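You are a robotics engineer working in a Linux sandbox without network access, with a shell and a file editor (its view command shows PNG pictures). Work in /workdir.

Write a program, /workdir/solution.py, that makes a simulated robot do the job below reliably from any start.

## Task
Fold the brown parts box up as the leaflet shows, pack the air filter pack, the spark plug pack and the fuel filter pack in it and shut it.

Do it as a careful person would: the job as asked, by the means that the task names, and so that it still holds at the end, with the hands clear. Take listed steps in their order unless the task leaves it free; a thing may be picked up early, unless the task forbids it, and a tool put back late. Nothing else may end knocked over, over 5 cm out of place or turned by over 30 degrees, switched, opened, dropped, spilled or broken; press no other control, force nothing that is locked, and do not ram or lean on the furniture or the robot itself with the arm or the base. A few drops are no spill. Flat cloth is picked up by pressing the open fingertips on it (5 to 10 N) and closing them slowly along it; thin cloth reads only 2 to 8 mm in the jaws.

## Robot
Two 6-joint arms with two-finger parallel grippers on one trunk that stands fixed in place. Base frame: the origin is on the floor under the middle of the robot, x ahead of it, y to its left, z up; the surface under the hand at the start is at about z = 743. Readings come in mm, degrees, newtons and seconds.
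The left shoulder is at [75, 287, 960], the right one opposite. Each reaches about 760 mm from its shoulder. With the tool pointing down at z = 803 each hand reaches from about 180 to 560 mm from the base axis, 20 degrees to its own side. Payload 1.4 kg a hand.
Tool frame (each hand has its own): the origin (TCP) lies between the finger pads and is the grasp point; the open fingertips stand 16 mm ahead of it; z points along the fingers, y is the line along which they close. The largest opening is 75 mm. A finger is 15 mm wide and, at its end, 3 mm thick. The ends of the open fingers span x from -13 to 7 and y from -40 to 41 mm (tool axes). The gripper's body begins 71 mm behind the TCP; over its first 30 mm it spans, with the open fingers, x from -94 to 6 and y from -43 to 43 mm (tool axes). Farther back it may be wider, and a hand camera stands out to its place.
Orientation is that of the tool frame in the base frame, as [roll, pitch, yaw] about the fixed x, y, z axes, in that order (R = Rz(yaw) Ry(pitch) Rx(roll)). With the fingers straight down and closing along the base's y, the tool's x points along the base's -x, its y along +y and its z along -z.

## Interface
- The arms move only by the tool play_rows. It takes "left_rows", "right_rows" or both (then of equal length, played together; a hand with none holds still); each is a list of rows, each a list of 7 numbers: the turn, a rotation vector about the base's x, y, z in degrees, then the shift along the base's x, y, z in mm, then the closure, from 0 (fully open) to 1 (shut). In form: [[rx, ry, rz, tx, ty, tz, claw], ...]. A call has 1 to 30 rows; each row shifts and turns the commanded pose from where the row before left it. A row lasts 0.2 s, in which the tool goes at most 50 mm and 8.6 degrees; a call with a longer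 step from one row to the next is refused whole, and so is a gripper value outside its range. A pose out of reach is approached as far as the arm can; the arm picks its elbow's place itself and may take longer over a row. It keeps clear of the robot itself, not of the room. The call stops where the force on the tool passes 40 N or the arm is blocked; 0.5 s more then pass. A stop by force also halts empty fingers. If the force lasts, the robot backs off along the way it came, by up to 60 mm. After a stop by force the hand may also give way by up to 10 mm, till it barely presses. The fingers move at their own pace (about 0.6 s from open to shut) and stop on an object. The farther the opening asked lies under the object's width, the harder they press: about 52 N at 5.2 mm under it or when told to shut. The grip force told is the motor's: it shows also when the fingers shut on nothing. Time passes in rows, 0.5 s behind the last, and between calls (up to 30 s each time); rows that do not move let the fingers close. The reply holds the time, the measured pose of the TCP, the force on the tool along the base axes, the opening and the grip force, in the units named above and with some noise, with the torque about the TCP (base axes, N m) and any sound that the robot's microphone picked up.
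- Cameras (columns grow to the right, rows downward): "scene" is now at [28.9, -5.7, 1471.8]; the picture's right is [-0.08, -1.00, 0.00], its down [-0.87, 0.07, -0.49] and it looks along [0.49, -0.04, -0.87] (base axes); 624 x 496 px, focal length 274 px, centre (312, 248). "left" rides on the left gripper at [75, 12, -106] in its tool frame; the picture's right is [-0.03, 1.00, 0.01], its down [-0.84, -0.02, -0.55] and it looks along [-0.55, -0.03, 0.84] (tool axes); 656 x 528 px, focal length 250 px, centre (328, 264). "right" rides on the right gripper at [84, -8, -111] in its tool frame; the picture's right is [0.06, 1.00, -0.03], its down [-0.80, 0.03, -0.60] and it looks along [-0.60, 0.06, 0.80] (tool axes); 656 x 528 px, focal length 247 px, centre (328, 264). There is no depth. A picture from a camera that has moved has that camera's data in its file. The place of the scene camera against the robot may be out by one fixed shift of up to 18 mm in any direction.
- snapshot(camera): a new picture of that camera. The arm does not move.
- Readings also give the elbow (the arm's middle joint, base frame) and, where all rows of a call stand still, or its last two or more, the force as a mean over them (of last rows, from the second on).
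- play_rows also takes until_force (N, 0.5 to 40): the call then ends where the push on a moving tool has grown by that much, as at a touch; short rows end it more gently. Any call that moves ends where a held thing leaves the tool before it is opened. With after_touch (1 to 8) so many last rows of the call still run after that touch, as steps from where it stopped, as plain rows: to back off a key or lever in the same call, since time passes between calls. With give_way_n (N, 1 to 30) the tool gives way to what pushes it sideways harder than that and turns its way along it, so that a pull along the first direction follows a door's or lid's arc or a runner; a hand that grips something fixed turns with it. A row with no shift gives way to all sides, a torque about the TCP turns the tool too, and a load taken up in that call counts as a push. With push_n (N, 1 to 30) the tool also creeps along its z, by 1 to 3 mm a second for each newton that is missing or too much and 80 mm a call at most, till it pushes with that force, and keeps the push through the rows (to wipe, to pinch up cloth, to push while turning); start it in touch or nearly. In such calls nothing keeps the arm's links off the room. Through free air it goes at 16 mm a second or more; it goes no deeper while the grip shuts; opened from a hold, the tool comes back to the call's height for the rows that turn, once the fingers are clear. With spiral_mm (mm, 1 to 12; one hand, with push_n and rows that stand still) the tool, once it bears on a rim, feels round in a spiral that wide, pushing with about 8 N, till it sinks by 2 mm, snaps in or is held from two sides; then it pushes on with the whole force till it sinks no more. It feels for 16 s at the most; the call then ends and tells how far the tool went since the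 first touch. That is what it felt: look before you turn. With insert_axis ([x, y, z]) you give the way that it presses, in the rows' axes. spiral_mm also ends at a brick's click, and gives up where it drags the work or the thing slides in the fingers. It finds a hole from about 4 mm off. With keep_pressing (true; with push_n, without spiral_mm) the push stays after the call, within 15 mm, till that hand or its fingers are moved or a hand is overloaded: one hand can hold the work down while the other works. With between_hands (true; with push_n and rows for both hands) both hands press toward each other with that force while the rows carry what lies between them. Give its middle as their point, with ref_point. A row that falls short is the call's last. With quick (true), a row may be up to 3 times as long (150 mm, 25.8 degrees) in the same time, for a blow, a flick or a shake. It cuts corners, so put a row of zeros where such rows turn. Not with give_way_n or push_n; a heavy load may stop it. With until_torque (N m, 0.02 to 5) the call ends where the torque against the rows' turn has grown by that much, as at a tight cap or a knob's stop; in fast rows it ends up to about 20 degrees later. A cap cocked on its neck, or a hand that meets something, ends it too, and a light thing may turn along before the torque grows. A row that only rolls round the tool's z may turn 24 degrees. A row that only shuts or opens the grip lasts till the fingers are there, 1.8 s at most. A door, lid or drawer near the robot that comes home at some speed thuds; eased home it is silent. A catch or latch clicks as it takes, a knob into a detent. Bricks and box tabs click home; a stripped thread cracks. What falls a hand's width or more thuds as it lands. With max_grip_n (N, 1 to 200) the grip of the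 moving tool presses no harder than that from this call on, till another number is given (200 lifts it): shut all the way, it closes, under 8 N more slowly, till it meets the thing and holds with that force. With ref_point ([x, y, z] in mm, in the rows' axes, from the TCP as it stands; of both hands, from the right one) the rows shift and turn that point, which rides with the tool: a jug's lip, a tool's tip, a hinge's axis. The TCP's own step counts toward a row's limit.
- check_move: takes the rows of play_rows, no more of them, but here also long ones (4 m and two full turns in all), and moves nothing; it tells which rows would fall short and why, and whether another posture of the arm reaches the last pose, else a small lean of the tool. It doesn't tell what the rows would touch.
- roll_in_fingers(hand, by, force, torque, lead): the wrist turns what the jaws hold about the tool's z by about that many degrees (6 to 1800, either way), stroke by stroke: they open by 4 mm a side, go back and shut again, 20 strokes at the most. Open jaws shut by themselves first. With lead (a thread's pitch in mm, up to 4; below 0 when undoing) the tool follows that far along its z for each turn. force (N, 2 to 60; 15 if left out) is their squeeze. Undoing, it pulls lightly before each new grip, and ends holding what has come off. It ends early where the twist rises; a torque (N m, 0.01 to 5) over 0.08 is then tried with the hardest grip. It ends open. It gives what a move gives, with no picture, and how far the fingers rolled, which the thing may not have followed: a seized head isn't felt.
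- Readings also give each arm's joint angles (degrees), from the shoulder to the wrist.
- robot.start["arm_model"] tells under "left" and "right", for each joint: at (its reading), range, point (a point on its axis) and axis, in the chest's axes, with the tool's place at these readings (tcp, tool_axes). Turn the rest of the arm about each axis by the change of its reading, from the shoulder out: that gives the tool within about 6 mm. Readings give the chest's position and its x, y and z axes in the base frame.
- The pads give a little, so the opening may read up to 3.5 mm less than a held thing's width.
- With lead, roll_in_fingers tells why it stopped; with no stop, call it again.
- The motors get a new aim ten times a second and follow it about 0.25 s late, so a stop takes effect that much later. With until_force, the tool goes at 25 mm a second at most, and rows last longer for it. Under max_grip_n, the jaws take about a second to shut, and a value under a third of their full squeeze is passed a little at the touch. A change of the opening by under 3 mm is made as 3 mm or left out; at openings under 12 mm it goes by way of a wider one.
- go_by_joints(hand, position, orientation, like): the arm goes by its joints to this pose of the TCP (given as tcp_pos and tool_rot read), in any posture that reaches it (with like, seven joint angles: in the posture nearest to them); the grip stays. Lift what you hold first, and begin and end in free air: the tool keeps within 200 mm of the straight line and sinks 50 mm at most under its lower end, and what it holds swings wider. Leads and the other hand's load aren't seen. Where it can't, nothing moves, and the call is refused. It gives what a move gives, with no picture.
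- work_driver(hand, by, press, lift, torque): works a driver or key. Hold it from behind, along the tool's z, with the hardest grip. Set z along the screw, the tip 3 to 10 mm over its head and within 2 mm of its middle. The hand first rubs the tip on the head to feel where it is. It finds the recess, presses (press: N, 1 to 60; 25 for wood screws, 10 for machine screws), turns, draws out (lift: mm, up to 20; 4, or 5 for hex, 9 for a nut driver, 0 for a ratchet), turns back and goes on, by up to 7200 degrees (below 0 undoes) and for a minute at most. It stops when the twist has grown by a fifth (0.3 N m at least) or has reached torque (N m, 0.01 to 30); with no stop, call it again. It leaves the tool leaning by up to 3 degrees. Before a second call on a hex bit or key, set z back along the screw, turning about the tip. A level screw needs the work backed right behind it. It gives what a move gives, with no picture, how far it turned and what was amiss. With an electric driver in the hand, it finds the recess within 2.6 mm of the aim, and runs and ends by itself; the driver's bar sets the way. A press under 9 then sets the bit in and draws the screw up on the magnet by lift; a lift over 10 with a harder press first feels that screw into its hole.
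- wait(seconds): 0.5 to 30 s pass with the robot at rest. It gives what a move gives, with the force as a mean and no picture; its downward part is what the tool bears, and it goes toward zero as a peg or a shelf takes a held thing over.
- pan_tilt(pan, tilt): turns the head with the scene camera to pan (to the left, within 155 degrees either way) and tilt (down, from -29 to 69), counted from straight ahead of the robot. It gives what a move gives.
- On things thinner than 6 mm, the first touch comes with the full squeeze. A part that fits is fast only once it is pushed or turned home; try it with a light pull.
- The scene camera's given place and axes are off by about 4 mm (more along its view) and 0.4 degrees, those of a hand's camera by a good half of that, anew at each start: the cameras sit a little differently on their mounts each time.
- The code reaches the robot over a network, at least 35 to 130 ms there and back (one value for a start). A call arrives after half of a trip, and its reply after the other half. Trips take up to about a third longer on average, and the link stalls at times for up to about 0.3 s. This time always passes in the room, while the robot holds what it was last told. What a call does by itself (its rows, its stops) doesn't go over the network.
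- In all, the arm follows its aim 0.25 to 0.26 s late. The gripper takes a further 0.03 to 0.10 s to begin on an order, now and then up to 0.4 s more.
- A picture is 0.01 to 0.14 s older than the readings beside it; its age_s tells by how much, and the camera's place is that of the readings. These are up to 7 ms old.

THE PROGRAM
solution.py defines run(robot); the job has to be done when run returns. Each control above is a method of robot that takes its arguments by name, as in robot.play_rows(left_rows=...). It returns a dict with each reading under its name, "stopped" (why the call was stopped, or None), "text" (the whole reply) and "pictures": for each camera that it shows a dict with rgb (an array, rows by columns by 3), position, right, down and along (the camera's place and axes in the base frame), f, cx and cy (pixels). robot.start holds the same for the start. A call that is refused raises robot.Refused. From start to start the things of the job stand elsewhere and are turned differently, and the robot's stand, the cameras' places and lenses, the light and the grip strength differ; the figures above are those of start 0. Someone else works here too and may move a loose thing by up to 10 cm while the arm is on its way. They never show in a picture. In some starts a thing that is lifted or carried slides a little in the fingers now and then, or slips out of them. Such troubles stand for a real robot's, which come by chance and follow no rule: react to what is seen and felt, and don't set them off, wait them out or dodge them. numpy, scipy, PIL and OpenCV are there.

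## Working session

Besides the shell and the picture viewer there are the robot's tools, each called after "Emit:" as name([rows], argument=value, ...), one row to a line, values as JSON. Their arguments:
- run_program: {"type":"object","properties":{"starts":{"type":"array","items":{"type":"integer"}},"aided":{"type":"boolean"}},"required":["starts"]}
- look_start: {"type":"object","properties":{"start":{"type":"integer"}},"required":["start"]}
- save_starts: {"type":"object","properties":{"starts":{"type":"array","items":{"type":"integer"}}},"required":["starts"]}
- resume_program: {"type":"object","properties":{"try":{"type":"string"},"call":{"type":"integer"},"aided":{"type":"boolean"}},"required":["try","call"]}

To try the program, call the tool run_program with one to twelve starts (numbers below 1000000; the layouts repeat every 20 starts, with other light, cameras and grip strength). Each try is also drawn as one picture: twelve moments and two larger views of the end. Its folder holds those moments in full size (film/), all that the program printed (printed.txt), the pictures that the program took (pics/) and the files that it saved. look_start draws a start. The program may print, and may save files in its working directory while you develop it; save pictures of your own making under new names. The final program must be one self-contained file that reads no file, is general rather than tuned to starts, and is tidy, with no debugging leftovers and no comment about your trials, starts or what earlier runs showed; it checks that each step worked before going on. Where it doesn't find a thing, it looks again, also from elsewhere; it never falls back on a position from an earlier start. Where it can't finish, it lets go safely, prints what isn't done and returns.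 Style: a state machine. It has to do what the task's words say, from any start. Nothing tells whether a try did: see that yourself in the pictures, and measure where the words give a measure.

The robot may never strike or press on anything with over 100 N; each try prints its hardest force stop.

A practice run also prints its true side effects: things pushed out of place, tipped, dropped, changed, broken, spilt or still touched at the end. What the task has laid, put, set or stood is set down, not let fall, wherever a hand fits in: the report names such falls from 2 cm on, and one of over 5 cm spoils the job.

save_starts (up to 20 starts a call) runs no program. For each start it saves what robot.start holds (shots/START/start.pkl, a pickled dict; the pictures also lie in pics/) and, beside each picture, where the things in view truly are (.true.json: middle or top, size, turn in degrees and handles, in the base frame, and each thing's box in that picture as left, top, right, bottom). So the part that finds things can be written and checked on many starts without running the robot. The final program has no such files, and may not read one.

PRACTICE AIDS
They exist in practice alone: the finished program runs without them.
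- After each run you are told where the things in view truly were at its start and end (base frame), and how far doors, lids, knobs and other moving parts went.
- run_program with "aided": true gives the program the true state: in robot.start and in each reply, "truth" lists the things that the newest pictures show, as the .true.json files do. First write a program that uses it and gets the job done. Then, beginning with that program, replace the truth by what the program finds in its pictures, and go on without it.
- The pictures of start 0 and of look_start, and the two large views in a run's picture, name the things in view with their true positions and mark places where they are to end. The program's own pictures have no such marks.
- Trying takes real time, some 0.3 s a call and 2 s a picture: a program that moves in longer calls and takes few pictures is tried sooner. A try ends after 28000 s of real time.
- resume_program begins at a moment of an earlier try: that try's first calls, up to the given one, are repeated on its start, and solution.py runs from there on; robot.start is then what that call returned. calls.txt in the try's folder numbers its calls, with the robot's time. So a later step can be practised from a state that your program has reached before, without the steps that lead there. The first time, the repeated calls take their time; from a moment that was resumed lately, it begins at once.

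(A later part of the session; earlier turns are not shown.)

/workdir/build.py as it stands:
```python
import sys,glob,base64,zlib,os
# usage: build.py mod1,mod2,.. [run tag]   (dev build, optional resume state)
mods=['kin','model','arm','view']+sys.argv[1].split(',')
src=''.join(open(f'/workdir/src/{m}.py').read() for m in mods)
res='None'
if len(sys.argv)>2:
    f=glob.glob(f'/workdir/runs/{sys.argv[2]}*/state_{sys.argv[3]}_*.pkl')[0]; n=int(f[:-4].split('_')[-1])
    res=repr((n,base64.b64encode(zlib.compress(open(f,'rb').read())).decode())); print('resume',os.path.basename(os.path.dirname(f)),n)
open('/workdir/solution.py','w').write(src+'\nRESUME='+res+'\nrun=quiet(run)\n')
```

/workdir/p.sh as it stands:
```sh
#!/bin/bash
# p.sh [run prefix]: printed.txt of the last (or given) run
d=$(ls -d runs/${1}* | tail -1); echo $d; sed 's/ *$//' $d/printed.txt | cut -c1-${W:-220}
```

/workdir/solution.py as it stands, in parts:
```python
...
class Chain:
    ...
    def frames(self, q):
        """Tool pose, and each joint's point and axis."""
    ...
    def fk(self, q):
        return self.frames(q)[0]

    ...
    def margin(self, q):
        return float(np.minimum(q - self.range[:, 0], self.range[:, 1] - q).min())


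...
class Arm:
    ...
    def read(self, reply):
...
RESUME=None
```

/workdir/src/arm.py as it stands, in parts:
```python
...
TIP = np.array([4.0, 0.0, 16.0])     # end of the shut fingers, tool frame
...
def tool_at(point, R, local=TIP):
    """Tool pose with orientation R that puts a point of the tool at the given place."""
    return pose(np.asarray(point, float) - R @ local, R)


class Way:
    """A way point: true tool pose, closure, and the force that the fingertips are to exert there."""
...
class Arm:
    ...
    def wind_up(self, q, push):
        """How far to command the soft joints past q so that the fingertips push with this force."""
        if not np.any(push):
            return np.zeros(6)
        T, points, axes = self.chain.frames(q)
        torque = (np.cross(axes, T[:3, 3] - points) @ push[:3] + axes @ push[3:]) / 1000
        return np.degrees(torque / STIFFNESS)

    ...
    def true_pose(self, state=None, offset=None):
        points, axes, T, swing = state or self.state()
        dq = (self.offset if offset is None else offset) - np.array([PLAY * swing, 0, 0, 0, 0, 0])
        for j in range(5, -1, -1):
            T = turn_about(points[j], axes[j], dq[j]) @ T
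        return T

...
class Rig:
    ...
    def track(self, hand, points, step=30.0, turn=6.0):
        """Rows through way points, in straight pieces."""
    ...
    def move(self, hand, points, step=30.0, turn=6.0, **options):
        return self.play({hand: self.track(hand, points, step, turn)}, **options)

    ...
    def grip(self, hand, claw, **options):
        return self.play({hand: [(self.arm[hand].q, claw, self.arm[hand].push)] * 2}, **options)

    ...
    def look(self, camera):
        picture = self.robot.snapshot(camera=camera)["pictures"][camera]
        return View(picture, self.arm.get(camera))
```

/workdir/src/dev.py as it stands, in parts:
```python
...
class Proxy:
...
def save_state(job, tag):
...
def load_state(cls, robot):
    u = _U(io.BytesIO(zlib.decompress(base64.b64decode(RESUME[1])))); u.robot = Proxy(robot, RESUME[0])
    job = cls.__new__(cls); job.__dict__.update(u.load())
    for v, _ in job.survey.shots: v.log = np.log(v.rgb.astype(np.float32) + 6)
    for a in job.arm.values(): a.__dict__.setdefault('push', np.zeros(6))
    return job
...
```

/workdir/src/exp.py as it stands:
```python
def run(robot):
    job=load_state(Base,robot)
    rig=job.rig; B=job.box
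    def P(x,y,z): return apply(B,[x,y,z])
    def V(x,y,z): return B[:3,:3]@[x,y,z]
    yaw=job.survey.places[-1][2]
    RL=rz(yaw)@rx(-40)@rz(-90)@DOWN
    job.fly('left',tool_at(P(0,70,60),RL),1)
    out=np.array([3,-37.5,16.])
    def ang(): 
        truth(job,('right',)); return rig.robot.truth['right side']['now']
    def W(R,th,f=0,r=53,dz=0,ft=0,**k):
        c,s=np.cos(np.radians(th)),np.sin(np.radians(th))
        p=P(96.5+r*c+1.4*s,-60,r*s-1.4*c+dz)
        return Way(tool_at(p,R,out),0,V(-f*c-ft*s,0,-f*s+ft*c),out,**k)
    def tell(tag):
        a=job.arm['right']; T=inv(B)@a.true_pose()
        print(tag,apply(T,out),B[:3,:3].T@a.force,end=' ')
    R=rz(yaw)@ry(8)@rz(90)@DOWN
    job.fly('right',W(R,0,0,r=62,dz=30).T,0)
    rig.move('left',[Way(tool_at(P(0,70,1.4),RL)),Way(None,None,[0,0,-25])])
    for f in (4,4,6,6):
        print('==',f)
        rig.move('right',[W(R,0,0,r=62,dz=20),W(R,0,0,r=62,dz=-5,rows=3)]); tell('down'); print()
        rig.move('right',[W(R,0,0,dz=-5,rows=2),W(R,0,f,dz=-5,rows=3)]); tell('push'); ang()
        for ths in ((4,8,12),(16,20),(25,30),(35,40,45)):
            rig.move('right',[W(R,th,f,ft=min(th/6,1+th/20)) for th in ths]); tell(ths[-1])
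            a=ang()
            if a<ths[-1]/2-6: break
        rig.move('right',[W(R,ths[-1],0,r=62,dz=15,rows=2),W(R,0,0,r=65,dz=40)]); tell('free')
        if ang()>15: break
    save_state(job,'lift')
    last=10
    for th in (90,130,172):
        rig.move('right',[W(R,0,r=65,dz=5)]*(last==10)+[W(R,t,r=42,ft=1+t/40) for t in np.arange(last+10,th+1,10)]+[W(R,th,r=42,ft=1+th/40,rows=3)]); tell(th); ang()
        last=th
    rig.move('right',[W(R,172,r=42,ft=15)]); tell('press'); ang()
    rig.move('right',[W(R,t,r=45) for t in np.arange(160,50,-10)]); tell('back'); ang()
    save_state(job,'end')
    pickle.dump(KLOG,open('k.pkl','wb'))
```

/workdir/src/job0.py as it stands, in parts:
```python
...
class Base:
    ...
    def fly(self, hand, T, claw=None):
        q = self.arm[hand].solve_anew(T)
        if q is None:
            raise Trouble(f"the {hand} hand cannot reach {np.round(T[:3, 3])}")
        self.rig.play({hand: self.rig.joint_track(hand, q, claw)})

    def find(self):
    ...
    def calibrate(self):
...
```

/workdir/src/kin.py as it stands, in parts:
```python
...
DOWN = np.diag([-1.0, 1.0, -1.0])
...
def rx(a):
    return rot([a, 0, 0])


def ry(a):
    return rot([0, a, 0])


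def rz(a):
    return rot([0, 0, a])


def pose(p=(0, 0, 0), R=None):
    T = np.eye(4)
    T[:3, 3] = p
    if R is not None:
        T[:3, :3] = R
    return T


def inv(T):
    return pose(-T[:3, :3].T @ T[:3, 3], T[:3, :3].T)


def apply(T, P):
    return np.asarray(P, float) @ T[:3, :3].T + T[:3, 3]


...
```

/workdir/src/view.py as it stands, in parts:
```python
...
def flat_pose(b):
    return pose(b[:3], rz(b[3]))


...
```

Emit:
resume_program(try="004_start7", call=17, aided=true)

```text
start 7: the program ran to its end; ended at 86 s after 52 calls; force stops 0; side effects: kit box is still touched; kit box back is still touched; picture: runs/016_start7/film.png
truly, at the start (base frame, mm): brown parts box middle [307.0, 6.0, 748.0], turned 5.0 degrees; air filter pack middle [408.0, 338.0, 758.0], turned 141.0 degrees; brown parts box inside top [307.0, 7.0, 749.0], turned 5.0 degrees; spark plug pack middle [227.0, -332.0, 758.0], turned -26.0 degrees; fuel filter pack middle [366.0, -322.0, 758.0], turned 13.0 degrees; brown parts box inner wall middle [323.0, -161.0, 748.0], turned to -0.0 degrees (shut 90.0, open 0.0); brown parts box wall top middle [320.0, -132.0, 748.0], turned to -0.0 degrees (shut 90.0, open 0.0); brown parts box front wall middle [317.0, -102.0, 748.0], turned to -0.0 degrees (shut 90.0, open 0.0); brown parts box right front ear middle [440.0, -90.0, 748.0], turned to -0.0 degrees (shut 90.0, open 0.0); brown parts box back wall middle [298.0, 113.0, 748.0], turned to -0.0 degrees (shut 90.0, open 0.0); brown parts box left front ear middle [195.0, -113.0, 748.0], turned to -0.0 degrees (shut 90.0, open 0.0); brown parts box left back ear middle [175.0, 102.0, 748.0], turned to 0.0 degrees (shut 90.0, open 0.0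); brown parts box left side middle [185.0, -6.0, 748.0], turned to 0.0 degrees (shut 90.0, open 0.0); brown parts box lid middle [288.0, 216.0, 748.0], turned to 0.0 degrees (shut 90.0, open 0.0); brown parts box left lid wing middle [176.0, 209.0, 748.0], turned to 0.0 degrees (shut 90.0, open 0.0); brown parts box right side middle [430.0, 17.0, 748.0], turned to 0.0 degrees (shut 90.0, open 0.0)
truly, at the end (base frame, mm): brown parts box middle [302.0, 3.0, 748.0], turned 3.0 degrees; air filter pack middle [408.0, 338.0, 758.0], turned 141.0 degrees; brown parts box inside top [302.0, 5.0, 749.0], turned 3.0 degrees; brown parts box back wall middle [296.0, 111.0, 748.0], turned to 0.0 degrees (shut 90.0, open 0.0); brown parts box right side middle [425.0, 11.0, 748.0], turned to 0.9 degrees (shut 90.0, open 0.0); brown parts box right front ear middle [432.0, -97.0, 748.0], turned to -0.0 degrees (shut 90.0, open 0.0); brown parts box right back ear middle [419.0, 118.0, 748.0], turned to 0.9 degrees (shut 90.0, open 0.0); brown parts box front wall middle [309.0, -105.0, 748.0], turned to 0.0 degrees (shut 90.0, open 0.0); brown parts box lid middle [290.0, 214.0, 748.0], turned to -0.0 degrees (shut 90.0, open 0.0); brown parts box wall top middle [311.0, -135.0, 748.0], turned to 0.5 degrees (shut 90.0, open 0.0); brown parts box left back ear middle [173.0, 103.0, 748.0], turned to 0.9 degrees (shut 90.0, open 0.0); brown parts box inner wall middle [312.0, -164.0, 748.0], turned to 0.5 degrees (shut 90.0, open 0.0); brown parts box right lid wing middle [402.0, 224.0, 748.0], turned to 0.0 degrees (shut 90.0, open 0.0); brown parts box left side middle [180.0, -4.0, 748.0], turned to 0.0 degrees (shut 90.0, open 0.0); brown parts box left lid wing middle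 [178.0, 211.0, 748.0], turned to 0.0 degrees (shut 90.0, open 0.0); brown parts box lid flap middle [284.0, 313.0, 748.0], turned to 0.0 degrees (shut 90.0, open 0.0)
truly, parts that move: brown parts box inner wall turns from 90 (shut) to 0 (open) degrees: -0 at the start, -0.1 to 0.8 on the way, 0.5 at the end; brown parts box wall top turns from 90 (shut) to 0 (open) degrees: -0 at the start, -0.1 to 0.9 on the way, 0.5 at the end; brown parts box front wall turns from 90 (shut) to 0 (open) degrees: -0 at the start, -0 to 0.9 on the way, 0 at the end; brown parts box right front ear turns from 90 (shut) to 0 (open) degrees: -0 at the start, -0.1 to 0.1 on the way, -0 at the end; brown parts box back wall turns from 90 (shut) to 0 (open) degrees: -0 at the start, -0 to 6.7 on the way, 0 at the end; brown parts box left front ear turns from 90 (shut) to 0 (open) degrees: -0 at the start, -0 to -0 on the way, 0 at the end; brown parts box left back ear turns from 90 (shut) to 0 (open) degrees: 0 at the start, 0 to 6.3 on the way, 0.9 at the end; brown parts box left side turns from 90 (shut) to 0 (open) degrees: 0 at the start, 0 to 0 on the way, 0 at the end
```

```bash
cd /workdir; W=130 ./p.sh
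```

```text
runs/016_start7
== 4
down [159.  -61.3  -2. ] [-4.3 -3.3  2.2]
push [151.7 -60.6  -2.2] [ 2.2 -0.6  2.1] T n23 307 5 748 5 0
12 [151.8 -60.6   3.2] [ 4.7  0.5 -1.4] T n25 307 5 749 5 1 back=1 side+=2 bear+=1 bear-=1
20 [151.5 -60.5  10.8] [ 7.9  1.2 -2.1] T n27 307 5 753 5 3 back=4 side+=3 bear+=3 bear-=3
free [160.3 -56.4  41.8] [-4.  -2.3  0. ] T n29 307 5 748 5 0
== 4
down [158.6 -57.   -1.8] [-0.1  0.5  2.1]
push [151.2 -58.8  -1.7] [7.3 2.5 1.8] T n32 307 5 748 5 0
12 [151.  -59.    3.9] [ 3.9  0.8 -1.6] T n34 307 5 750 5 2 back=2 side+=2 bear+=2 bear-=2
20 [150.3 -58.9  11. ] [ 7.3  0.8 -1.9] T n36 306 5 753 5 4 back=4 side+=4 bear+=4 bear-=4
30 [149.9 -58.5  18.6] [ 6.8 -0.3 -1.4] T n38 306 5 757 5 7 back=7 side+=6 bear+=6 bear-=6
free [160.9 -57.2  40.3] [-5.5 -2.2 -1. ] T n40 306 5 748 5 0
== 6
down [159.9 -57.6  -1.6] [-0.5  0.3  0.7]
push [149.5 -59.   -2.2] [ 3.8 -1.9  1.2] T n43 306 4 748 5 0
12 [148.9 -59.9   2.5] [ 9.8  2.5 -1.4] T n45 305 4 749 4 1 side+=2
20 [146.9 -61.2   7.6] [10.3  3.5 -2.6] T n47 304 4 752 4 3 back=3 side+=3 bear+=2 bear-=3
free [160.6 -56.5  41.4] [-4.8 -2.6  0.1] T n49 304 4 748 4 0
== 6
down [159.9 -58.1  -1.5] [ 0.8 -0.9  0.8]
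push [146.9 -58.5  -1.7] [6.5 2.6 1.6] T n52 304 4 748 4 0
12 [146.3 -58.9   1.5] [ 1.4 -1.7 -0.9] T n54 304 4 749 4 1 side+=2
20 [144.6 -59.6   6.1] [ 5.3 -0.6 -1.7] T n56 303 4 751 3 2 back=2 side+=3 bear+=2 bear-=2
free [158.6 -56.2  41.1] [-6.4 -3.4  0. ] T n58 302 4 748 3 0
== saved lift call 58 t 70.6
90 [ 77.8 -64.6  35.4] [ 2.6  1.7 -0.8] T n60 302 3 748 3 0
130 [ 47.2 -65.7  20.6] [ 2.   1.1 -0.5] T n62 302 3 748 3 0
172 [ 44.4 -62.6   0.7] [ 0.4 -0.1  2.6] T n64 302 3 748 3 0
press [ 43.3 -61.9   0.1] [ 3.1  2.3 12.4] T n66 302 3 748 3 0
back [117.9 -57.4  39.8] [-2.8 -1.7 -1.3] T n68 302 3 748 3 0
== saved end call 68 t 82.6
```

```bash
cd /workdir; python3 -c "
import cv2,glob
m=cv2.imread('runs/016_start7/film.png'); print(m.shape)
h=m.shape[0]
cv2.imwrite('tmp/a.png',m[int(h*.58):])
"
```

```text
(1000, 1280, 3)
```

View /workdir/tmp/a.png

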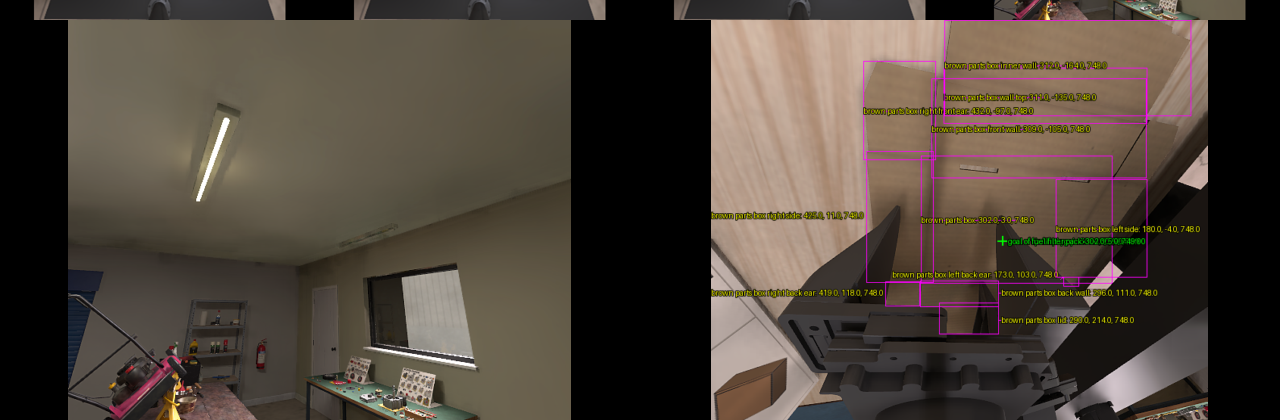

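```bash
cd /workdir; sed -i '/pan_tilt(pan=150/d' src/dev.py
cat > dry.py <<'EOF'
# dry run of solution.py: kinematics only (arms follow exactly) + clearance report; truth angles are all argv[1]
import pickle,sys,collections,inspect,numpy as np
from scipy.spatial import ConvexHull
g={'__name__':'sol'}; exec(compile(open('solution.py').read(),'solution.py','exec'),g)
st=pickle.load(open('shots/7/start.pkl','rb'))
ap=g['apply']
def box(x,y,z): return np.array([[a,b,c] for a in x for b in y for c in z],float)
def pts(V):
    h=ConvexHull(V); E={tuple(sorted((s[i],s[(i+1)%3]))) for s in h.simplices for i in range(3)}
    return np.vstack([np.linspace(V[a],V[b],int(np.linalg.norm(V[a]-V[b])/10)+2) for a,b in E]),h.equations
_c={}
def hand(w):
    w=round(w/5)*5
    if w not in _c:
        F=g['FINGER']
        _c[w]={'finger':None,'f1':pts((F+[0,w/2,0])),'f2':pts((F+[0,w/2,0])*[1,-1,1]),'body':pts(box((-94,8),(-50,50),(-68,-105))),
               'wrist':pts(box((-76,-12),(-32,32),(-105,-240))),'cam':pts(box((55,110),(-32,32),(-92,-140))),'brk':pts(box((-12,80),(-20,20),(-120,-150)))}
        del _c[w]['finger']
    return _c[w]
def parts(a,q,c):
    T,P,_=a.chain.frames(q+a.offset)
    out={k:(ap(T,p),e,g['inv'](T)) for k,(p,e) in hand(75*(1-c)).items()}
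    caps={'fore':np.linspace(P[2],P[3],14),'w2':np.linspace(P[3],P[4],4)}
    return out,caps
def dist(P,part): return (ap(part[2],P)@part[1][:,:3].T+part[1][:,3]).max(1).min()
PL=pts(box((-100,150),(-400,400),(870,919)))+(np.eye(4),)
worst={}
def note(k,d,where):
    if d<8 and d<worst.get((where,k),99): worst[(where,k)]=d
def check(s,cur,where,z0):
    A={h:parts(s.arm[h],*cur[h]) for h in cur}
    for h,o in (('left','right'),('right','left')):
        for k,p in A[h][0].items():
            note((h,k,'plate'),dist(p[0],PL),where)
            if k[0]!='f': note((h,k,'table'),p[0][:,2].min()-z0,where)
            for k2,p2 in A[o][0].items():
                if np.linalg.norm(p[0].mean(0)-p2[0].mean(0))<190: note((h,k,o,k2),dist(p[0],p2),where)
            for k2,c in A[o][1].items(): note((h,k,o,k2),dist(c,p)-36,where)
        for k,c in A[h][1].items(): note((h,k,'plate'),dist(c,PL)-36,where)
    for k,c in A['left'][1].items():
        for k2,c2 in A['right'][1].items(): note((k,k2),np.linalg.norm(c[:,None]-c2,axis=2).min()-72,where)
class R:
    start=st; Refused=Exception
    def __getattr__(s,k): return lambda **kw: {'text':''}
src=open('solution.py').read().split('\n'); first=next(i for i,l in enumerate(src) if l.startswith('# ---- The job'))
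def play(s,tracks,**o):
    fr=[f for f in inspect.stack(0)[1:] if f.filename=='solution.py' and f.lineno>first]
    where='<'.join('%s:%d'%(f.function,f.lineno) for f in fr[:3] if f.function!='g')
    n=max(map(len,tracks.values()))
    for k in range(n):
        cur={h:(a.q,a.claw) for h,a in s.arm.items()}
        for h,t in tracks.items(): cur[h]=t[min(k,len(t)-1)][:2]
        if k%2==0 or k==n-1: check(s,cur,where,746)
    for h,t in tracks.items():
        a=s.arm[h]; a.q,a.claw,a.push=t[-1]; a.q_read=a.q.copy(); a.as_read=a.chain.fk(a.q); a.aim=a.as_read.copy(); a.width=75*(1-a.claw)
        for q,c,F in t:
            m=a.chain.margin(q+a.wind_up(q,F))
            if m<2: note((h,'joint margin'),m,where)
    return True
g['Rig'].play=play; g['Rig'].rest=lambda s,t=0:None; g['Rig'].look=lambda s,c:None
def truth(job,*a,**k): job.rig.robot.truth=collections.defaultdict(lambda:{'now':float(sys.argv[1]) if len(sys.argv)>1 else 999})
g['truth']=truth; g['save_state']=lambda *a:None; g['print']=lambda *a,**k:None; g['DRY']=True
g['open']=lambda *a:open('/dev/null','wb')
g['run'](R())
by=collections.defaultdict(list)
for (w,k),d in worst.items(): by[w].append((d,k))
for w,l in by.items(): print(w,*['%s %.0f;'%(' '.join(k),d) for d,k in sorted(l)[:2]])
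print('dry done')
EOF
sed -i 's/RL=rz(yaw)@rx(-40)@rz(-90)@DOWN/RL=rz(yaw)@rx(-48)@DOWN/; s/P(0,70,60)/P(-10,35,60)/; s/P(0,70,1.4)/P(-10,35,1.4)/; s/1.4\*s,-60,/1.4*s,-48,/' src/exp.py
python3 build.py job0,dev,exp 004 cal; python3 dry.py
```

```text
resume 004_start7 17
dry done
```

Emit:
resume_program(try="004_start7", call=17, aided=true)

```text
start 7: the program ran to its end; ended at 87 s after 59 calls; force stops 0; side effects: kit box is still touched; picture: runs/017_start7/film.png
truly, at the start (base frame, mm): brown parts box middle [307.0, 6.0, 748.0], turned 5.0 degrees; air filter pack middle [408.0, 338.0, 758.0], turned 141.0 degrees; brown parts box inside top [307.0, 7.0, 749.0], turned 5.0 degrees; spark plug pack middle [227.0, -332.0, 758.0], turned -26.0 degrees; fuel filter pack middle [366.0, -322.0, 758.0], turned 13.0 degrees; brown parts box inner wall middle [323.0, -161.0, 748.0], turned to -0.0 degrees (shut 90.0, open 0.0); brown parts box wall top middle [320.0, -132.0, 748.0], turned to -0.0 degrees (shut 90.0, open 0.0); brown parts box front wall middle [317.0, -102.0, 748.0], turned to -0.0 degrees (shut 90.0, open 0.0); brown parts box right front ear middle [440.0, -90.0, 748.0], turned to -0.0 degrees (shut 90.0, open 0.0); brown parts box back wall middle [298.0, 113.0, 748.0], turned to -0.0 degrees (shut 90.0, open 0.0); brown parts box left front ear middle [195.0, -113.0, 748.0], turned to -0.0 degrees (shut 90.0, open 0.0); brown parts box left back ear middle [175.0, 102.0, 748.0], turned to 0.0 degrees (shut 90.0, open 0.0); brown parts box left side middle [185.0, -6.0, 748.0], turned to 0.0 degrees (shut 90.0, open 0.0); brown parts box lid middle [288.0, 216.0, 748.0], turned to 0.0 degrees (shut 90.0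, open 0.0); brown parts box left lid wing middle [176.0, 209.0, 748.0], turned to 0.0 degrees (shut 90.0, open 0.0); brown parts box right side middle [430.0, 17.0, 748.0], turned to 0.0 degrees (shut 90.0, open 0.0)
truly, at the end (base frame, mm): brown parts box middle [306.0, 5.0, 748.0], turned 5.0 degrees; air filter pack middle [408.0, 338.0, 758.0], turned 141.0 degrees; brown parts box inside top [306.0, 6.0, 749.0], turned 5.0 degrees; spark plug pack middle [227.0, -332.0, 758.0], turned -26.0 degrees; brown parts box back wall middle [297.0, 113.0, 748.0], turned to 0.0 degrees (shut 90.0, open 0.0); brown parts box right side middle [429.0, 15.0, 748.0], turned to 0.0 degrees (shut 90.0, open 0.0); brown parts box right front ear middle [438.0, -92.0, 748.0], turned to 0.0 degrees (shut 90.0, open 0.0); brown parts box front wall middle [315.0, -103.0, 748.0], turned to 0.0 degrees (shut 90.0, open 0.0); brown parts box left back ear middle [175.0, 102.0, 748.0], turned to 0.0 degrees (shut 90.0, open 0.0); brown parts box left side middle [184.0, -5.0, 748.0], turned to 0.0 degrees (shut 90.0, open 0.0); brown parts box wall top middle [318.0, -133.0, 748.0], turned to -0.0 degrees (shut 90.0, open 0.0); brown parts box right back ear middle [420.0, 122.0, 748.0], turned to 0.0 degrees (shut 90.0, open 0.0); brown parts box lid middle [289.0, 215.0, 748.0], turned to -0.0 degrees (shut 90.0, open 0.0); brown parts box inner wall middle [320.0, -162.0, 748.0], turned to -0.0 degrees (shut 90.0, open 0.0); brown parts box left lid wing middle [177.0, 209.0, 748.0], turned to 0.0 degrees (shut 90.0, open 0.0); brown parts box left front ear middle [193.0, -113.0, 748.0], turned to 0.0 degrees (shut 90.0, open 0.0)
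truly, parts that move: brown parts box inner wall turns from 90 (shut) to 0 (open) degrees: -0 at the start, -0 to -0 on the way, -0 at the end; brown parts box wall top turns from 90 (shut) to 0 (open) degrees: -0 at the start, -0 to -0 on the way, -0 at the end; brown parts box front wall turns from 90 (shut) to 0 (open) degrees: -0 at the start, -0 to -0 on the way, 0 at the end; brown parts box right front ear turns from 90 (shut) to 0 (open) degrees: -0 at the start, -0 to -0 on the way, 0 at the end; brown parts box back wall turns from 90 (shut) to 0 (open) degrees: -0 at the start, -0 to -0 on the way, 0 at the end; brown parts box left front ear turns from 90 (shut) to 0 (open) degrees: -0 at the start, -0 to -0 on the way, 0 at the end; brown parts box left back ear turns from 90 (shut) to 0 (open) degrees: 0 at the start, 0 to 0 on the way, 0 at the end; brown parts box left side turns from 90 (shut) to 0 (open) degrees: 0 at the start, 0 to 0 on the way, 0 at the end
```

```bash
cd /workdir; W=130 ./p.sh
```

```text
runs/017_start7
== 4
down [160.5 -48.2  -0.9] [-1.2 -1.1  3.6]
push [152.  -47.6  -1.6] [2.9 0.3 1.4] T n23 307 5 748 5 0
12 [152.1 -47.6   3. ] [ 4.6  0.3 -1.5] T n25 307 5 748 5 0 side+=4
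20 [131.5 -50.1   9. ] [3.1 1.8 0. ] T n27 307 5 748 5 0
free [158.9 -45.6  38.6] [-5.9 -3.5 -0.1] T n29 307 5 748 5 0
== 4
down [158.8 -45.2  -0.8] [-5.2 -3.4  2.7]
push [151.9 -47.2  -1.6] [5.2 1.3 1.6] T n32 307 5 748 5 0
12 [152.3 -47.5   3.1] [ 8.7  5.2 -1.9] T n34 307 5 748 5 0 side+=5
20 [151.4 -47.4   7.7] [ 8.4  2.  -3.5] T n36 307 5 748 5 0 side+=9
30 [116.2 -49.1  17.1] [ 2.5  0.7 -0.8] T n38 307 5 748 5 0
free [160.4 -45.4  40.3] [-5.2 -3.8  0.2] T n40 307 5 748 5 0
== 6
down [160.2 -46.2  -0.7] [2.4 1.8 2.8]
push [151.3 -47.6  -1.6] [8.5 2.  2.6] T n43 307 5 748 5 0
12 [150.9 -47.9   2.3] [ 7.1  1.  -2.2] T n45 307 5 748 5 0 side+=4
20 [150.6 -47.8   5.9] [ 7.2 -0.8 -1.4] T n47 307 5 748 5 0 side+=8
30 [149.2 -48.5  10.5] [ 3.9 -2.9 -1.9] T n49 307 5 748 5 0 side+=13
45 [ 91.  -52.2  19.4] [0.6 0.4 0.1] T n51 307 5 748 5 0
free [160.5 -45.2  41.3] [-5.  -3.2 -1.4] T n53 307 5 748 5 0
== 6
down [159.9 -46.1  -0.7] [-2.9 -1.8  2.7]
push [150.3 -47.3  -1.6] [ 4.6 -1.3  2. ] T n56 307 5 748 5 0
12 [150.4 -47.9   2.7] [ 3.  -3.  -1.9] T n58 307 5 748 5 0 side+=5
20 [149.6 -47.8   5.1] [ 1.4 -4.  -1. ] T n60 307 5 748 5 0 side+=8
30 [148.5 -48.1  10.4] [ 5.2 -2.8 -2.1] T n62 306 5 748 5 0 side+=13
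45 [ 91.5 -52.6  19.4] [-4.2 -2.9 -0.4] T n64 306 5 748 5 0
free [160.4 -47.   38.5] [-5.8 -4.6 -1.4] T n66 306 5 748 5 0
== saved lift call 66 t 75.2
90 [ 76.5 -52.5  35.7] [ 3.4  2.6 -0.3] T n68 306 5 748 5 0
130 [ 45.9 -53.5  19.9] [ 0.   0.5 -0.4] T n70 306 5 748 5 0
172 [ 43.2 -50.5   0.8] [-1.2 -1.8  3.4] T n72 306 5 748 5 0
press [ 41.5 -49.6  -0.2] [ 1.4  1.1 13.5] T n74 306 5 748 5 0
back [117.8 -46.2  40.1] [-3.  -1.8 -0.7] T n76 306 5 748 5 0
== saved end call 76 t 87.2
```

```bash
cd /workdir; python3 - <<'EOF'
s=open('/workdir/src/exp.py').read()
a=s.index("    rig.move('left',[Way(tool_at(P(-10,35,1.4)"); b=s.index("    save_state(job,'lift')")
s=s[:a]+'''    rig.move('left',[Way(tool_at(P(-10,35,1.4),RL)),Way(None,None,[0,0,-30])])
    def both(ways,c):
        t=rig.track('right',ways); rig.play({'right':t,'left':rig.track('left',[Way(None,None,V(c,0,-30),rows=len(t))])})
    for f in (10,13,16):
        print('==',f)
        rig.move('right',[W(R,0,0,r=62,dz=20),W(R,0,0,r=62,dz=-5,rows=3),W(R,0,0,dz=-5,rows=2)])
        both([W(R,0,f,dz=-5,rows=4)],f/2); tell('push'); ang()
        for ths in ((4,8,12),(16,20),(24,28),(32,36)):
            rig.move('right',[W(R,th,f,ft=min(th/3,1.5+.19*min(th,20+(th-20)*.3))) for th in ths]); tell(ths[-1])
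            a=ang()
            if a<ths[-1]/2-6: break
        both([W(R,a,0,r=53,rows=3)],0)
        rig.move('right',[W(R,a,0,r=62,dz=15,rows=2),W(R,0,0,r=65,dz=40)]); tell('free')
        if ang()>5: break
    else:
        if 'DRY' not in globals(): return
'''+s[b:]
s=s.replace("rig.move('right',[W(R,0,r=65,dz=5)]*(last==10)+[W(R,t,r=42,ft=1+t/40)","rig.move('right',[W(R,0,r=65,dz=-2),W(R,0,r=53,dz=-2),W(R,0,2,r=50,dz=0)]*(last==10)+[W(R,t,r=42,ft=3+t/40)").replace("ft=1+th/40","ft=3+th/40")
open('/workdir/src/exp.py','w').write(s)
EOF
python3 build.py job0,dev,exp 004 cal; python3 dry.py
```

```text
resume 004_start7 17
run:787 right joint margin 1;
both:781<run:790 left f2 right body 6; right body left f2 8;
dry done
```

Emit:
resume_program(try="004_start7", call=17, aided=true)

```text
start 7: the program ran to its end; ended at 70 s after 37 calls; force stops 0; side effects: kit box is still touched; picture: runs/018_start7/film.png
truly, at the start (base frame, mm): brown parts box middle [307.0, 6.0, 748.0], turned 5.0 degrees; air filter pack middle [408.0, 338.0, 758.0], turned 141.0 degrees; brown parts box inside top [307.0, 7.0, 749.0], turned 5.0 degrees; spark plug pack middle [227.0, -332.0, 758.0], turned -26.0 degrees; fuel filter pack middle [366.0, -322.0, 758.0], turned 13.0 degrees; brown parts box inner wall middle [323.0, -161.0, 748.0], turned to -0.0 degrees (shut 90.0, open 0.0); brown parts box wall top middle [320.0, -132.0, 748.0], turned to -0.0 degrees (shut 90.0, open 0.0); brown parts box front wall middle [317.0, -102.0, 748.0], turned to -0.0 degrees (shut 90.0, open 0.0); brown parts box right front ear middle [440.0, -90.0, 748.0], turned to -0.0 degrees (shut 90.0, open 0.0); brown parts box back wall middle [298.0, 113.0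, 748.0], turned to -0.0 degrees (shut 90.0, open 0.0); brown parts box left front ear middle [195.0, -113.0, 748.0], turned to -0.0 degrees (shut 90.0, open 0.0); brown parts box left back ear middle [175.0, 102.0, 748.0], turned to 0.0 degrees (shut 90.0, open 0.0); brown parts box left side middle [185.0, -6.0, 748.0], turned to 0.0 degrees (shut 90.0, open 0.0); brown parts box lid middle [288.0, 216.0, 748.0], turned to 0.0 degrees (shut 90.0, open 0.0); brown parts box left lid wing middle [176.0, 209.0, 748.0], turned to 0.0 degrees (shut 90.0, open 0.0); brown parts box right side middle [430.0, 17.0, 748.0], turned to 0.0 degrees (shut 90.0, open 0.0)
truly, at the end (base frame, mm): brown parts box middle [296.0, 5.0, 748.0], turned 0.0 degrees; air filter pack middle [411.0, 340.0, 758.0], turned 138.0 degrees; brown parts box inside top [296.0, 6.0, 749.0], turned 0.0 degrees; brown parts box back wall middle [296.0, 113.0, 748.0], turned to 0.0 degrees (shut 90.0, open 0.0); brown parts box right side middle [419.0, 4.0, 748.0], turned to 0.0 degrees (shut 90.0, open 0.0); brown parts box right front ear middle [418.0, -104.0, 748.0], turned to 0.0 degrees (shut 90.0, open 0.0); brown parts box left back ear middle [173.0, 113.0, 748.0], turned to 0.0 degrees (shut 90.0, open 0.0); brown parts box right back ear middle [419.0, 111.0, 748.0], turned to 0.1 degrees (shut 90.0, open 0.0); brown parts box left side middle [172.0, 5.0, 748.0], turned to 0.1 degrees (shut 90.0, open 0.0); brown parts box lid middle [297.0, 216.0, 748.0], turned to -0.0 degrees (shut 90.0, open 0.0); brown parts box front wall middle [295.0, -104.0, 748.0], turned to 0.1 degrees (shut 90.0, open 0.0); brown parts box wall top middle [295.0, -134.0, 748.0], turned to 0.0 degrees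 (shut 90.0, open 0.0); brown parts box left lid wing middle [184.0, 220.0, 748.0], turned to 0.0 degrees (shut 90.0, open 0.0); brown parts box right lid wing middle [409.0, 219.0, 748.0], turned to 0.0 degrees (shut 90.0, open 0.0); brown parts box inner wall middle [295.0, -163.0, 748.0], turned to 0.0 degrees (shut 90.0, open 0.0); brown parts box left front ear middle [172.0, -102.0, 748.0], turned to 0.0 degrees (shut 90.0, open 0.0)
truly, parts that move: brown parts box inner wall turns from 90 (shut) to 0 (open) degrees: -0 at the start, -0 to -0 on the way, 0 at the end; brown parts box wall top turns from 90 (shut) to 0 (open) degrees: -0 at the start, -0 to -0 on the way, 0 at the end; brown parts box front wall turns from 90 (shut) to 0 (open) degrees: -0 at the start, -0 to 0.1 on the way, 0.1 at the end; brown parts box right front ear turns from 90 (shut) to 0 (open) degrees: -0 at the start, -0 to -0 on the way, 0 at the end; brown parts box back wall turns from 90 (shut) to 0 (open) degrees: -0 at the start, -0 to -0 on the way, 0 at the end; brown parts box left front ear turns from 90 (shut) to 0 (open) degrees: -0 at the start, -0 to -0 on the way, 0 at the end; brown parts box left back ear turns from 90 (shut) to 0 (open) degrees: 0 at the start, 0 to 0 on the way, 0 at the end; brown parts box left side turns from 90 (shut) to 0 (open) degrees: 0 at the start, 0 to 0.1 on the way, 0.1 at the end
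```

```bash
cd /workdir; W=130 ./p.sh
```

```text
runs/018_start7
== 10
push [149.9 -48.   -1.7] [ 8.  -0.5  2.4] T n23 307 5 748 5 0
12 [149.3 -47.3   4.7] [10.3 -1.1 -2.3] T n25 307 5 748 5 0 side+=7
20 [148.4 -48.7   9.2] [10.1 -2.2 -1.3] T n27 307 5 748 5 0 side+=12
28 [ 71.  -54.1  14. ] [-3.3 -2.2  0.1] T n29 306 5 748 5 0
free [158.7 -44.3  39.2] [-0.2  0.2  0.9] T n32 306 5 748 5 0
== 13
push [147.6 -47.1  -1.9] [ 8.9 -2.3  2.7] T n35 306 5 748 5 0
12 [147.  -47.2   2.2] [16.4  1.8 -2.4] T n37 306 5 748 4 0 side+=4
20 [145.1 -48.9   7.8] [13.2 -0.4 -1.3] T n39 305 5 748 4 0 side+=10
28 [ 89.8 -54.6   8.6] [ 0.  -1.1  0. ] T n41 303 4 748 3 0
free [159.9 -46.5  38.4] [-5.5 -2.8  0.8] T n44 304 4 748 3 0
== 16
push [143.4 -48.   -1.8] [13.9  0.4  2.7] T n47 304 4 748 3 0
12 [135.4 -52.9  -1.1] [10.9 -2.4 -0.7] T n49 297 4 748 0 0
20 [132.1 -54.7  -0.2] [12.5 -2.3 -1.3] T n51 296 5 748 0 0 side+=1
free [159.9 -47.4  29.1] [ 1.4  1.  -0.8] T n54 296 5 748 0 0
```

```bash
cd /workdir; python3 - <<'EOF'
import json,glob
for s in range(20):
    T={}
    for f in glob.glob(f'shots/{s}/pics/*.true.json'):
        t=json.load(open(f)); T.update({x['name']:x for x in (t if isinstance(t,list) else t['things'])})
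    b=T['brown parts box']; print(s,[int(v) for v in b['centre'][:2]],int(b['yaw']),*[[int(v) for v in T[n]['centre'][:2]] if n in T else '?' for n in ('air filter pack','spark plug pack','fuel filter pack')])
EOF
```

```text
0 [376, -61] 11 [496, 367] [508, -373] [581, -200]
1 [324, -103] 2 [324, -352] [484, -377] [420, 356]
2 [278, 39] 13 [335, 443] [331, -286] [225, -218]
3 [356, 110] 2 [517, -268] [203, 450] [347, -137]
4 [421, -79] 13 [380, -391] [639, -272] [442, 336]
5 [405, 15] -28 [426, 408] [509, -288] [264, -199]
6 [304, 97] 20 [562, -67] [396, -152] [63, 497]
7 [307, 6] 5 [408, 338] [227, -332] [366, -322]
8 [339, 13] 162 [488, 267] [465, -252] [428, -394]
9 [519, 120] 21 [424, -154] [570, 475] [453, -308]
10 [455, -155] -29 [441, 268] [217, -262] [426, -541]
11 [351, -48] -15 [449, -318] [287, -309] [343, 340]
12 [380, -7] 16 [324, -358] [443, -247] [264, 397]
13 [379, -185] 25 [286, -506] [498, 286] [214, -420]
14 [394, -10] 3 [302, -405] [470, -269] [348, 380]
15 [437, 137] -156 [510, -293] [555, 339] [357, -278]
16 [396, -38] -24 [478, -304] [293, 371] [579, -272]
17 [505, 17] 53 [387, -386] [574, -274] [582, 317]
18 [504, 94] 141 [493, -242] [369, 368] [285, -296]
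19 [452, -132] -39 [517, 266] [562, -314] [436, -462]
```

```bash
cd /workdir; cat > src/exp.py <<'EOF'
def run(robot):
    if RESUME: job=load_state(Base,robot)
    else:
        job=Base(Proxy(robot)); job.find(); job.calibrate(); save_state(job,'cal')
    if 'DRY' in globals(): job.box=flat_pose([324,-103,748,2])
    rig=job.rig; B=job.box
    def P(x,y,z): return apply(B,[x,y,z])
    def V(x,y,z): return B[:3,:3]@[x,y,z]
    RB=B[:3,:3]
    RL=RB@rx(-45)@DOWN
    job.fly('left',tool_at(P(-10,50,60),RL),1)
    def ang(): 
        rig.look('right'); return rig.robot.truth.get('right side',{'now':20})['now']
    def W(th,f=0,r=53,dz=0,ft=0,**k):
        c,s=np.cos(np.radians(th)),np.sin(np.radians(th))
        p=P(96.5+r*c+1.4*s,-15,r*s-1.4*c+dz)
        return Way(tool_at(p,R,out),claw,V(-f*c-ft*s,0,-f*s+ft*c),out,**k)
    def pad(p): return 'pad%d'%p,RB@ry(p)@rz(90)@DOWN,np.array([3,-37.5,16.]),0
    def edge(p): return 'edge%d'%p,RB@ry(p)@DOWN,np.array([7,0,16.]),1
    def back(p): return 'back%d'%p,RB@ry(p)@rz(90)@DOWN,np.array([3,3,16.]),1
    first=True
    for name,R,out,claw in (pad(8),pad(3),pad(22),edge(0),edge(10),edge(-8),back(12)):
        job.fly('right',W(0,0,r=62,dz=30).T,claw)
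        if first: rig.move('left',[Way(tool_at(P(-10,50,1.4),RL)),Way(None,None,[0,0,-30])]); first=False
        f=7
        rig.move('right',[W(0,0,r=62,dz=-5,rows=3),W(0,0,dz=-5,rows=2),W(0,f,dz=-5,rows=3)])
        a=job.arm['right']; print(name,apply(inv(B)@a.true_pose(),out),end=' ')
        top=0
        for th in (8,14,18,22,26,30,34,38,42,46):
            rig.move('right',[W(th,f,ft=min(th/3,1.5+.19*min(th,20+(th-20)*.3)))])
            p=apply(inv(B)@a.true_pose(),out); t=ang(); top=max(top,t)
            print('%.1f(%.1f,%.1f)'%(t,np.hypot(p[0]-96.5,p[2]),p[2]-(53*np.sin(np.radians(t))-1.4)),end=' ')
            if t<top-3 or p[0]<110: break
        rig.move('right',[W(max(t,12),0,r=53,rows=3),W(max(t,12),0,r=62,dz=15,rows=2),W(0,0,r=65,dz=40)]); t=ang(); print('rest',t)
        if t>5 and 'DRY' not in globals(): break
    truth(job)
    save_state(job,'end')
EOF
python3 build.py job0,dev,exp 004 cal; python3 dry.py; python3 build.py job0,dev,exp
```

```text
resume 004_start7 17
Traceback (most recent call last):
  File "solution.py", line 755, in g
    try: f(robot)
         ~^^^^^^^
  File "solution.py", line 781, in run
    job.fly('right',W(0,0,r=62,dz=30).T,claw)
    ~~~~~~~^^^^^^^^^^^^^^^^^^^^^^^^^^^^^^^^^^
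  File "solution.py", line 649, in fly
    raise Trouble(f"the {hand} hand cannot reach {np.round(T[:3, 3])}")
sol.Trouble: the right hand cannot reach [ 454. -110.  805.]
fly:650<run:781 left body right body -1; right body left body -1;
run:782 right body left body -4; left body right body -2;
run:784 left body right body -8; right body left body -4;
run:788 left body right body -5; right body left body -4;
run:792 right body left body 0; left body right body 1;
dry done
```

```bash
cd /workdir; sed -i 's/1.4\*s,-15,/1.4*s,-35,/; s/pad(22)/pad(16)/; s/edge(10),//; s/back(12)/back(8)/' src/exp.py; python3 build.py job0,dev,exp 004 cal; python3 dry.py; python3 build.py job0,dev,exp
```

```text
resume 004_start7 17
run:788 right joint margin -1;
run:792 right joint margin 1;
dry done
```

Emit:
run_program(starts=[1], aided=true)

```text
start 1: the program ran to its end; ended at 58 s after 44 calls; force stops 0; side effects: kit box is still touched; picture: runs/019_start1/film.png
truly, at the start (base frame, mm): brown parts box middle [324.0, -103.0, 734.0], turned 2.0 degrees; air filter pack middle [324.0, -352.0, 743.0], turned 176.0 degrees; brown parts box inside top [324.0, -101.0, 735.0], turned 2.0 degrees; spark plug pack middle [484.0, -377.0, 745.0], turned -32.0 degrees; fuel filter pack middle [420.0, 356.0, 744.0], turned -130.0 degrees; brown parts box inner wall middle [328.0, -270.0, 734.0], turned to -0.0 degrees (shut 90.0, open 0.0); brown parts box wall top middle [327.0, -241.0, 734.0], turned to -0.0 degrees (shut 90.0, open 0.0); brown parts box lid middle [318.0, 109.0, 734.0], turned to 0.0 degrees (shut 90.0, open 0.0); brown parts box front wall middle [327.0, -211.0, 734.0], turned to -0.0 degrees (shut 90.0, open 0.0); brown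 parts box back wall middle [321.0, 6.0, 734.0], turned to -0.0 degrees (shut 90.0, open 0.0); brown parts box left lid wing middle [205.0, 109.0, 734.0], turned to 0.0 degrees (shut 90.0, open 0.0); brown parts box left back ear middle [198.0, 2.0, 734.0], turned to 0.0 degrees (shut 90.0, open 0.0); brown parts box right front ear middle [450.0, -207.0, 734.0], turned to -0.0 degrees (shut 90.0, open 0.0); brown parts box lid flap middle [315.0, 207.0, 734.0], turned to 0.0 degrees (shut 90.0, open 0.0); brown parts box left front ear middle [204.0, -213.0, 734.0], turned to -0.0 degrees (shut 90.0, open 0.0); brown parts box right lid wing middle [430.0, 115.0, 734.0], turned to 0.0 degrees (shut 90.0, open 0.0)
truly, at the end (base frame, mm): brown parts box middle [323.0, -103.0, 734.0], turned 1.0 degrees; air filter pack middle [324.0, -352.0, 743.0], turned 176.0 degrees; brown parts box inside top [323.0, -101.0, 735.0], turned 1.0 degrees; brown parts box back wall middle [320.0, 6.0, 734.0], turned to 0.0 degrees (shut 90.0, open 0.0); brown parts box right side middle [446.0, -100.0, 737.0], turned to 7.7 degrees (shut 90.0, open 0.0); brown parts box right front ear middle [448.0, -208.0, 737.0], turned to -0.0 degrees (shut 90.0, open 0.0); brown parts box left back ear middle [197.0, 2.0, 734.0], turned to 0.0 degrees (shut 90.0, open 0.0); brown parts box right back ear middle [443.0, 7.0, 737.0], turned to 0.0 degrees (shut 90.0, open 0.0); brown parts box left side middle [200.0, -105.0, 734.0], turned to 0.0 degrees (shut 90.0, open 0.0); brown parts box lid middle [318.0, 109.0, 734.0], turned to -0.0 degrees (shut 90.0, open 0.0); brown parts box front wall middle [325.0, -211.0, 734.0], turned to 0.0 degrees (shut 90.0, open 0.0); brown parts box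 wall top middle [326.0, -241.0, 734.0], turned to -0.0 degrees (shut 90.0, open 0.0); brown parts box left lid wing middle [206.0, 109.0, 734.0], turned to 0.0 degrees (shut 90.0, open 0.0); brown parts box right lid wing middle [431.0, 114.0, 734.0], turned to 0.0 degrees (shut 90.0, open 0.0); brown parts box inner wall middle [326.0, -270.0, 734.0], turned to -0.0 degrees (shut 90.0, open 0.0); brown parts box left front ear middle [202.0, -213.0, 734.0], turned to 0.0 degrees (shut 90.0, open 0.0)
truly, parts that move: brown parts box inner wall turns from 90 (shut) to 0 (open) degrees: -0 at the start, -0 to -0 on the way, -0 at the end; brown parts box wall top turns from 90 (shut) to 0 (open) degrees: -0 at the start, -0 to -0 on the way, -0 at the end; brown parts box lid turns from 90 (shut) to 0 (open) degrees: 0 at the start, 0 to 0 on the way, -0 at the end; brown parts box front wall turns from 90 (shut) to 0 (open) degrees: -0 at the start, -0 to -0 on the way, 0 at the end; brown parts box back wall turns from 90 (shut) to 0 (open) degrees: -0 at the start, -0 to -0 on the way, 0 at the end; brown parts box left lid wing turns from 90 (shut) to 0 (open) degrees: 0 at the start, 0 to 0 on the way, 0 at the end; brown parts box left back ear turns from 90 (shut) to 0 (open) degrees: 0 at the start, 0 to 0 on the way, 0 at the end; brown parts box right front ear turns from 90 (shut) to 0 (open) degrees: -0 at the start, -0 to -0 on the way, -0 at the end
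```

```bash
cd /workdir; W=230 ./p.sh
```

```text
runs/019_start1
blank [ 332. -102.  742.    2.] 0.7154064 [(232, 232)]
left [(181, 185)] 2
left [(178, 180)] 2
left [(43, 116)] 2
left [(143, 153)] 2
skip left -30
skip right 0
right [(173, 182)] 2
right [(102, 121)] 2
right [(142, 143)] 2
skip right -30
[(232, 232), (158, 184), (171, 179), (31, 73), (151, 153), (179, 181), (67, 122), (143, 144)]
[-1.1  1.3 -0.3  4.2  2.4 -3.8 -3.8  0.7  3.4  0.1 -0.   0.1 -0.3]
[ 1.8 -0.8  0.7 -0.7  0.6  0.4  1.5 -0.  -2.   0.  -0.2 -0.  -0.2]
[array([318.4, -94.1,   2.7])]
735.1367408188319
== saved cal call 19 t 36.2
pad8 [152.1 -34.2   0.4] 0.1(50.0,2.6) 6.8(49.9,2.8) 9.5(49.9,2.5) 11.6(49.8,2.4) 13.2(49.8,2.7) 15.9(49.5,2.5) 19.8(49.5,2.7) 24.3(49.6,2.6) 7.7(31.7,21.4) rest 7.7
T n44 323 -103 734 1 0 side+=8
== saved end call 44 t 57.4
```

```bash
cd /workdir
cat > src/exp.py <<'EOF'
def run(robot):
    job=load_state(Base,robot)
    rig=job.rig; B=job.box@pose([-3,0,1.5])
    def P(x,y,z): return apply(B,[x,y,z])
    def V(x,y,z): return B[:3,:3]@[x,y,z]
    RB=B[:3,:3]
    RL=RB@rx(-45)@DOWN
    out=np.array([3,-37.5,16.])
    def W(th,f=0,r=53,dz=0,ft=0,p=14,**k):
        c,s=np.cos(np.radians(th)),np.sin(np.radians(th))
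        return Way(tool_at(P(96.5+r*c+1.4*s,-45,r*s-1.4*c+dz),RB@ry(p)@rz(90)@DOWN,out),0,V(-f*c-ft*s,0,-f*s+ft*c),out,**k)
    def tell(tag,out=out):
        a=job.arm['right']; T=inv(B)@a.true_pose()
        print(tag,apply(T,out),RB.T@a.force,end=' '); truth(job,('right',))
    rig.move('right',[W(0,r=65,dz=-4,rows=3),W(0,r=52,dz=-4,rows=2),W(0,4,r=51,dz=-2,rows=2)]); tell('in')
    rig.move('right',[W(t,5,dz=-6,ft=min(6,t/5)) for t in (15,22,30,40,50)]); tell(50)
    rig.move('right',[W(t,2,r=44,ft=6,p=8) for t in (60,70,80,90)]); tell(90)
    rig.move('right',[W(t,r=42,p=8) for t in (80,70,60,50,40,30,20)]); tell('back')
    rig.move('right',[W(t,2,r=40,ft=min(6,t/10-3),p=8) for t in range(30,131,10)]); tell(130)
    rig.move('right',[W(t,1,r=40,ft=6,p=5) for t in range(140,171,10)]); tell(170)
    rig.move('right',[W(174,0,r=40,ft=18,p=5)]); tell('press')
    rig.move('right',[W(t,r=42,ft=max(0,(t-100)/14),p=5) for t in range(170,50,-10)]+[W(60,r=62,p=5),W(90,r=90,p=5)]); tell('back')
    save_state(job,'side')
    # front ear with the inner finger, then pinch
    RE=RB@rz(90)@DOWN; inn=np.array([0,39,16.])
    def E(th,z=34,r=42,ft=0,**k):
        c,s=np.cos(np.radians(th)),np.sin(np.radians(th))
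        return Way(tool_at(P(96.5-r*s+6*c,-78.5-r*c-6*s,z),RE,inn),0,V(-ft*c,ft*s,0),inn,**k)
    rig.move('right',[E(-12,z=80),E(-12,rows=2)]); tell('ear',inn)
    rig.move('right',[E(t,ft=min(2,t/20)) for t in range(0,91,10)]); tell(90,inn)
    rig.move('right',[E(t,ft=2) for t in range(100,141,10)]); tell(140,inn)
    rig.move('right',[Way(tool_at(P(93,-40,30),RE,TIP),1,rows=6)],max_grip_n=25); rig.grip('right',1); tell('pinch %.1f'%job.arm['right'].width,TIP)
    rig.move('right',[Way(tool_at(P(75,-45,30),RE,TIP),0,rows=6),Way(tool_at(P(75,-45,90),RE,TIP))]); tell('free',TIP)
    save_state(job,'end')
EOF
python3 build.py job0,dev,exp 019 end; sed -i 's/check(s,cur,where,746)/check(s,cur,where,Z0[0])/; s/^worst={}/worst={}; Z0=[735]/' dry.py; python3 dry.py
```

```text
resume 019_start1 44
dry done
```

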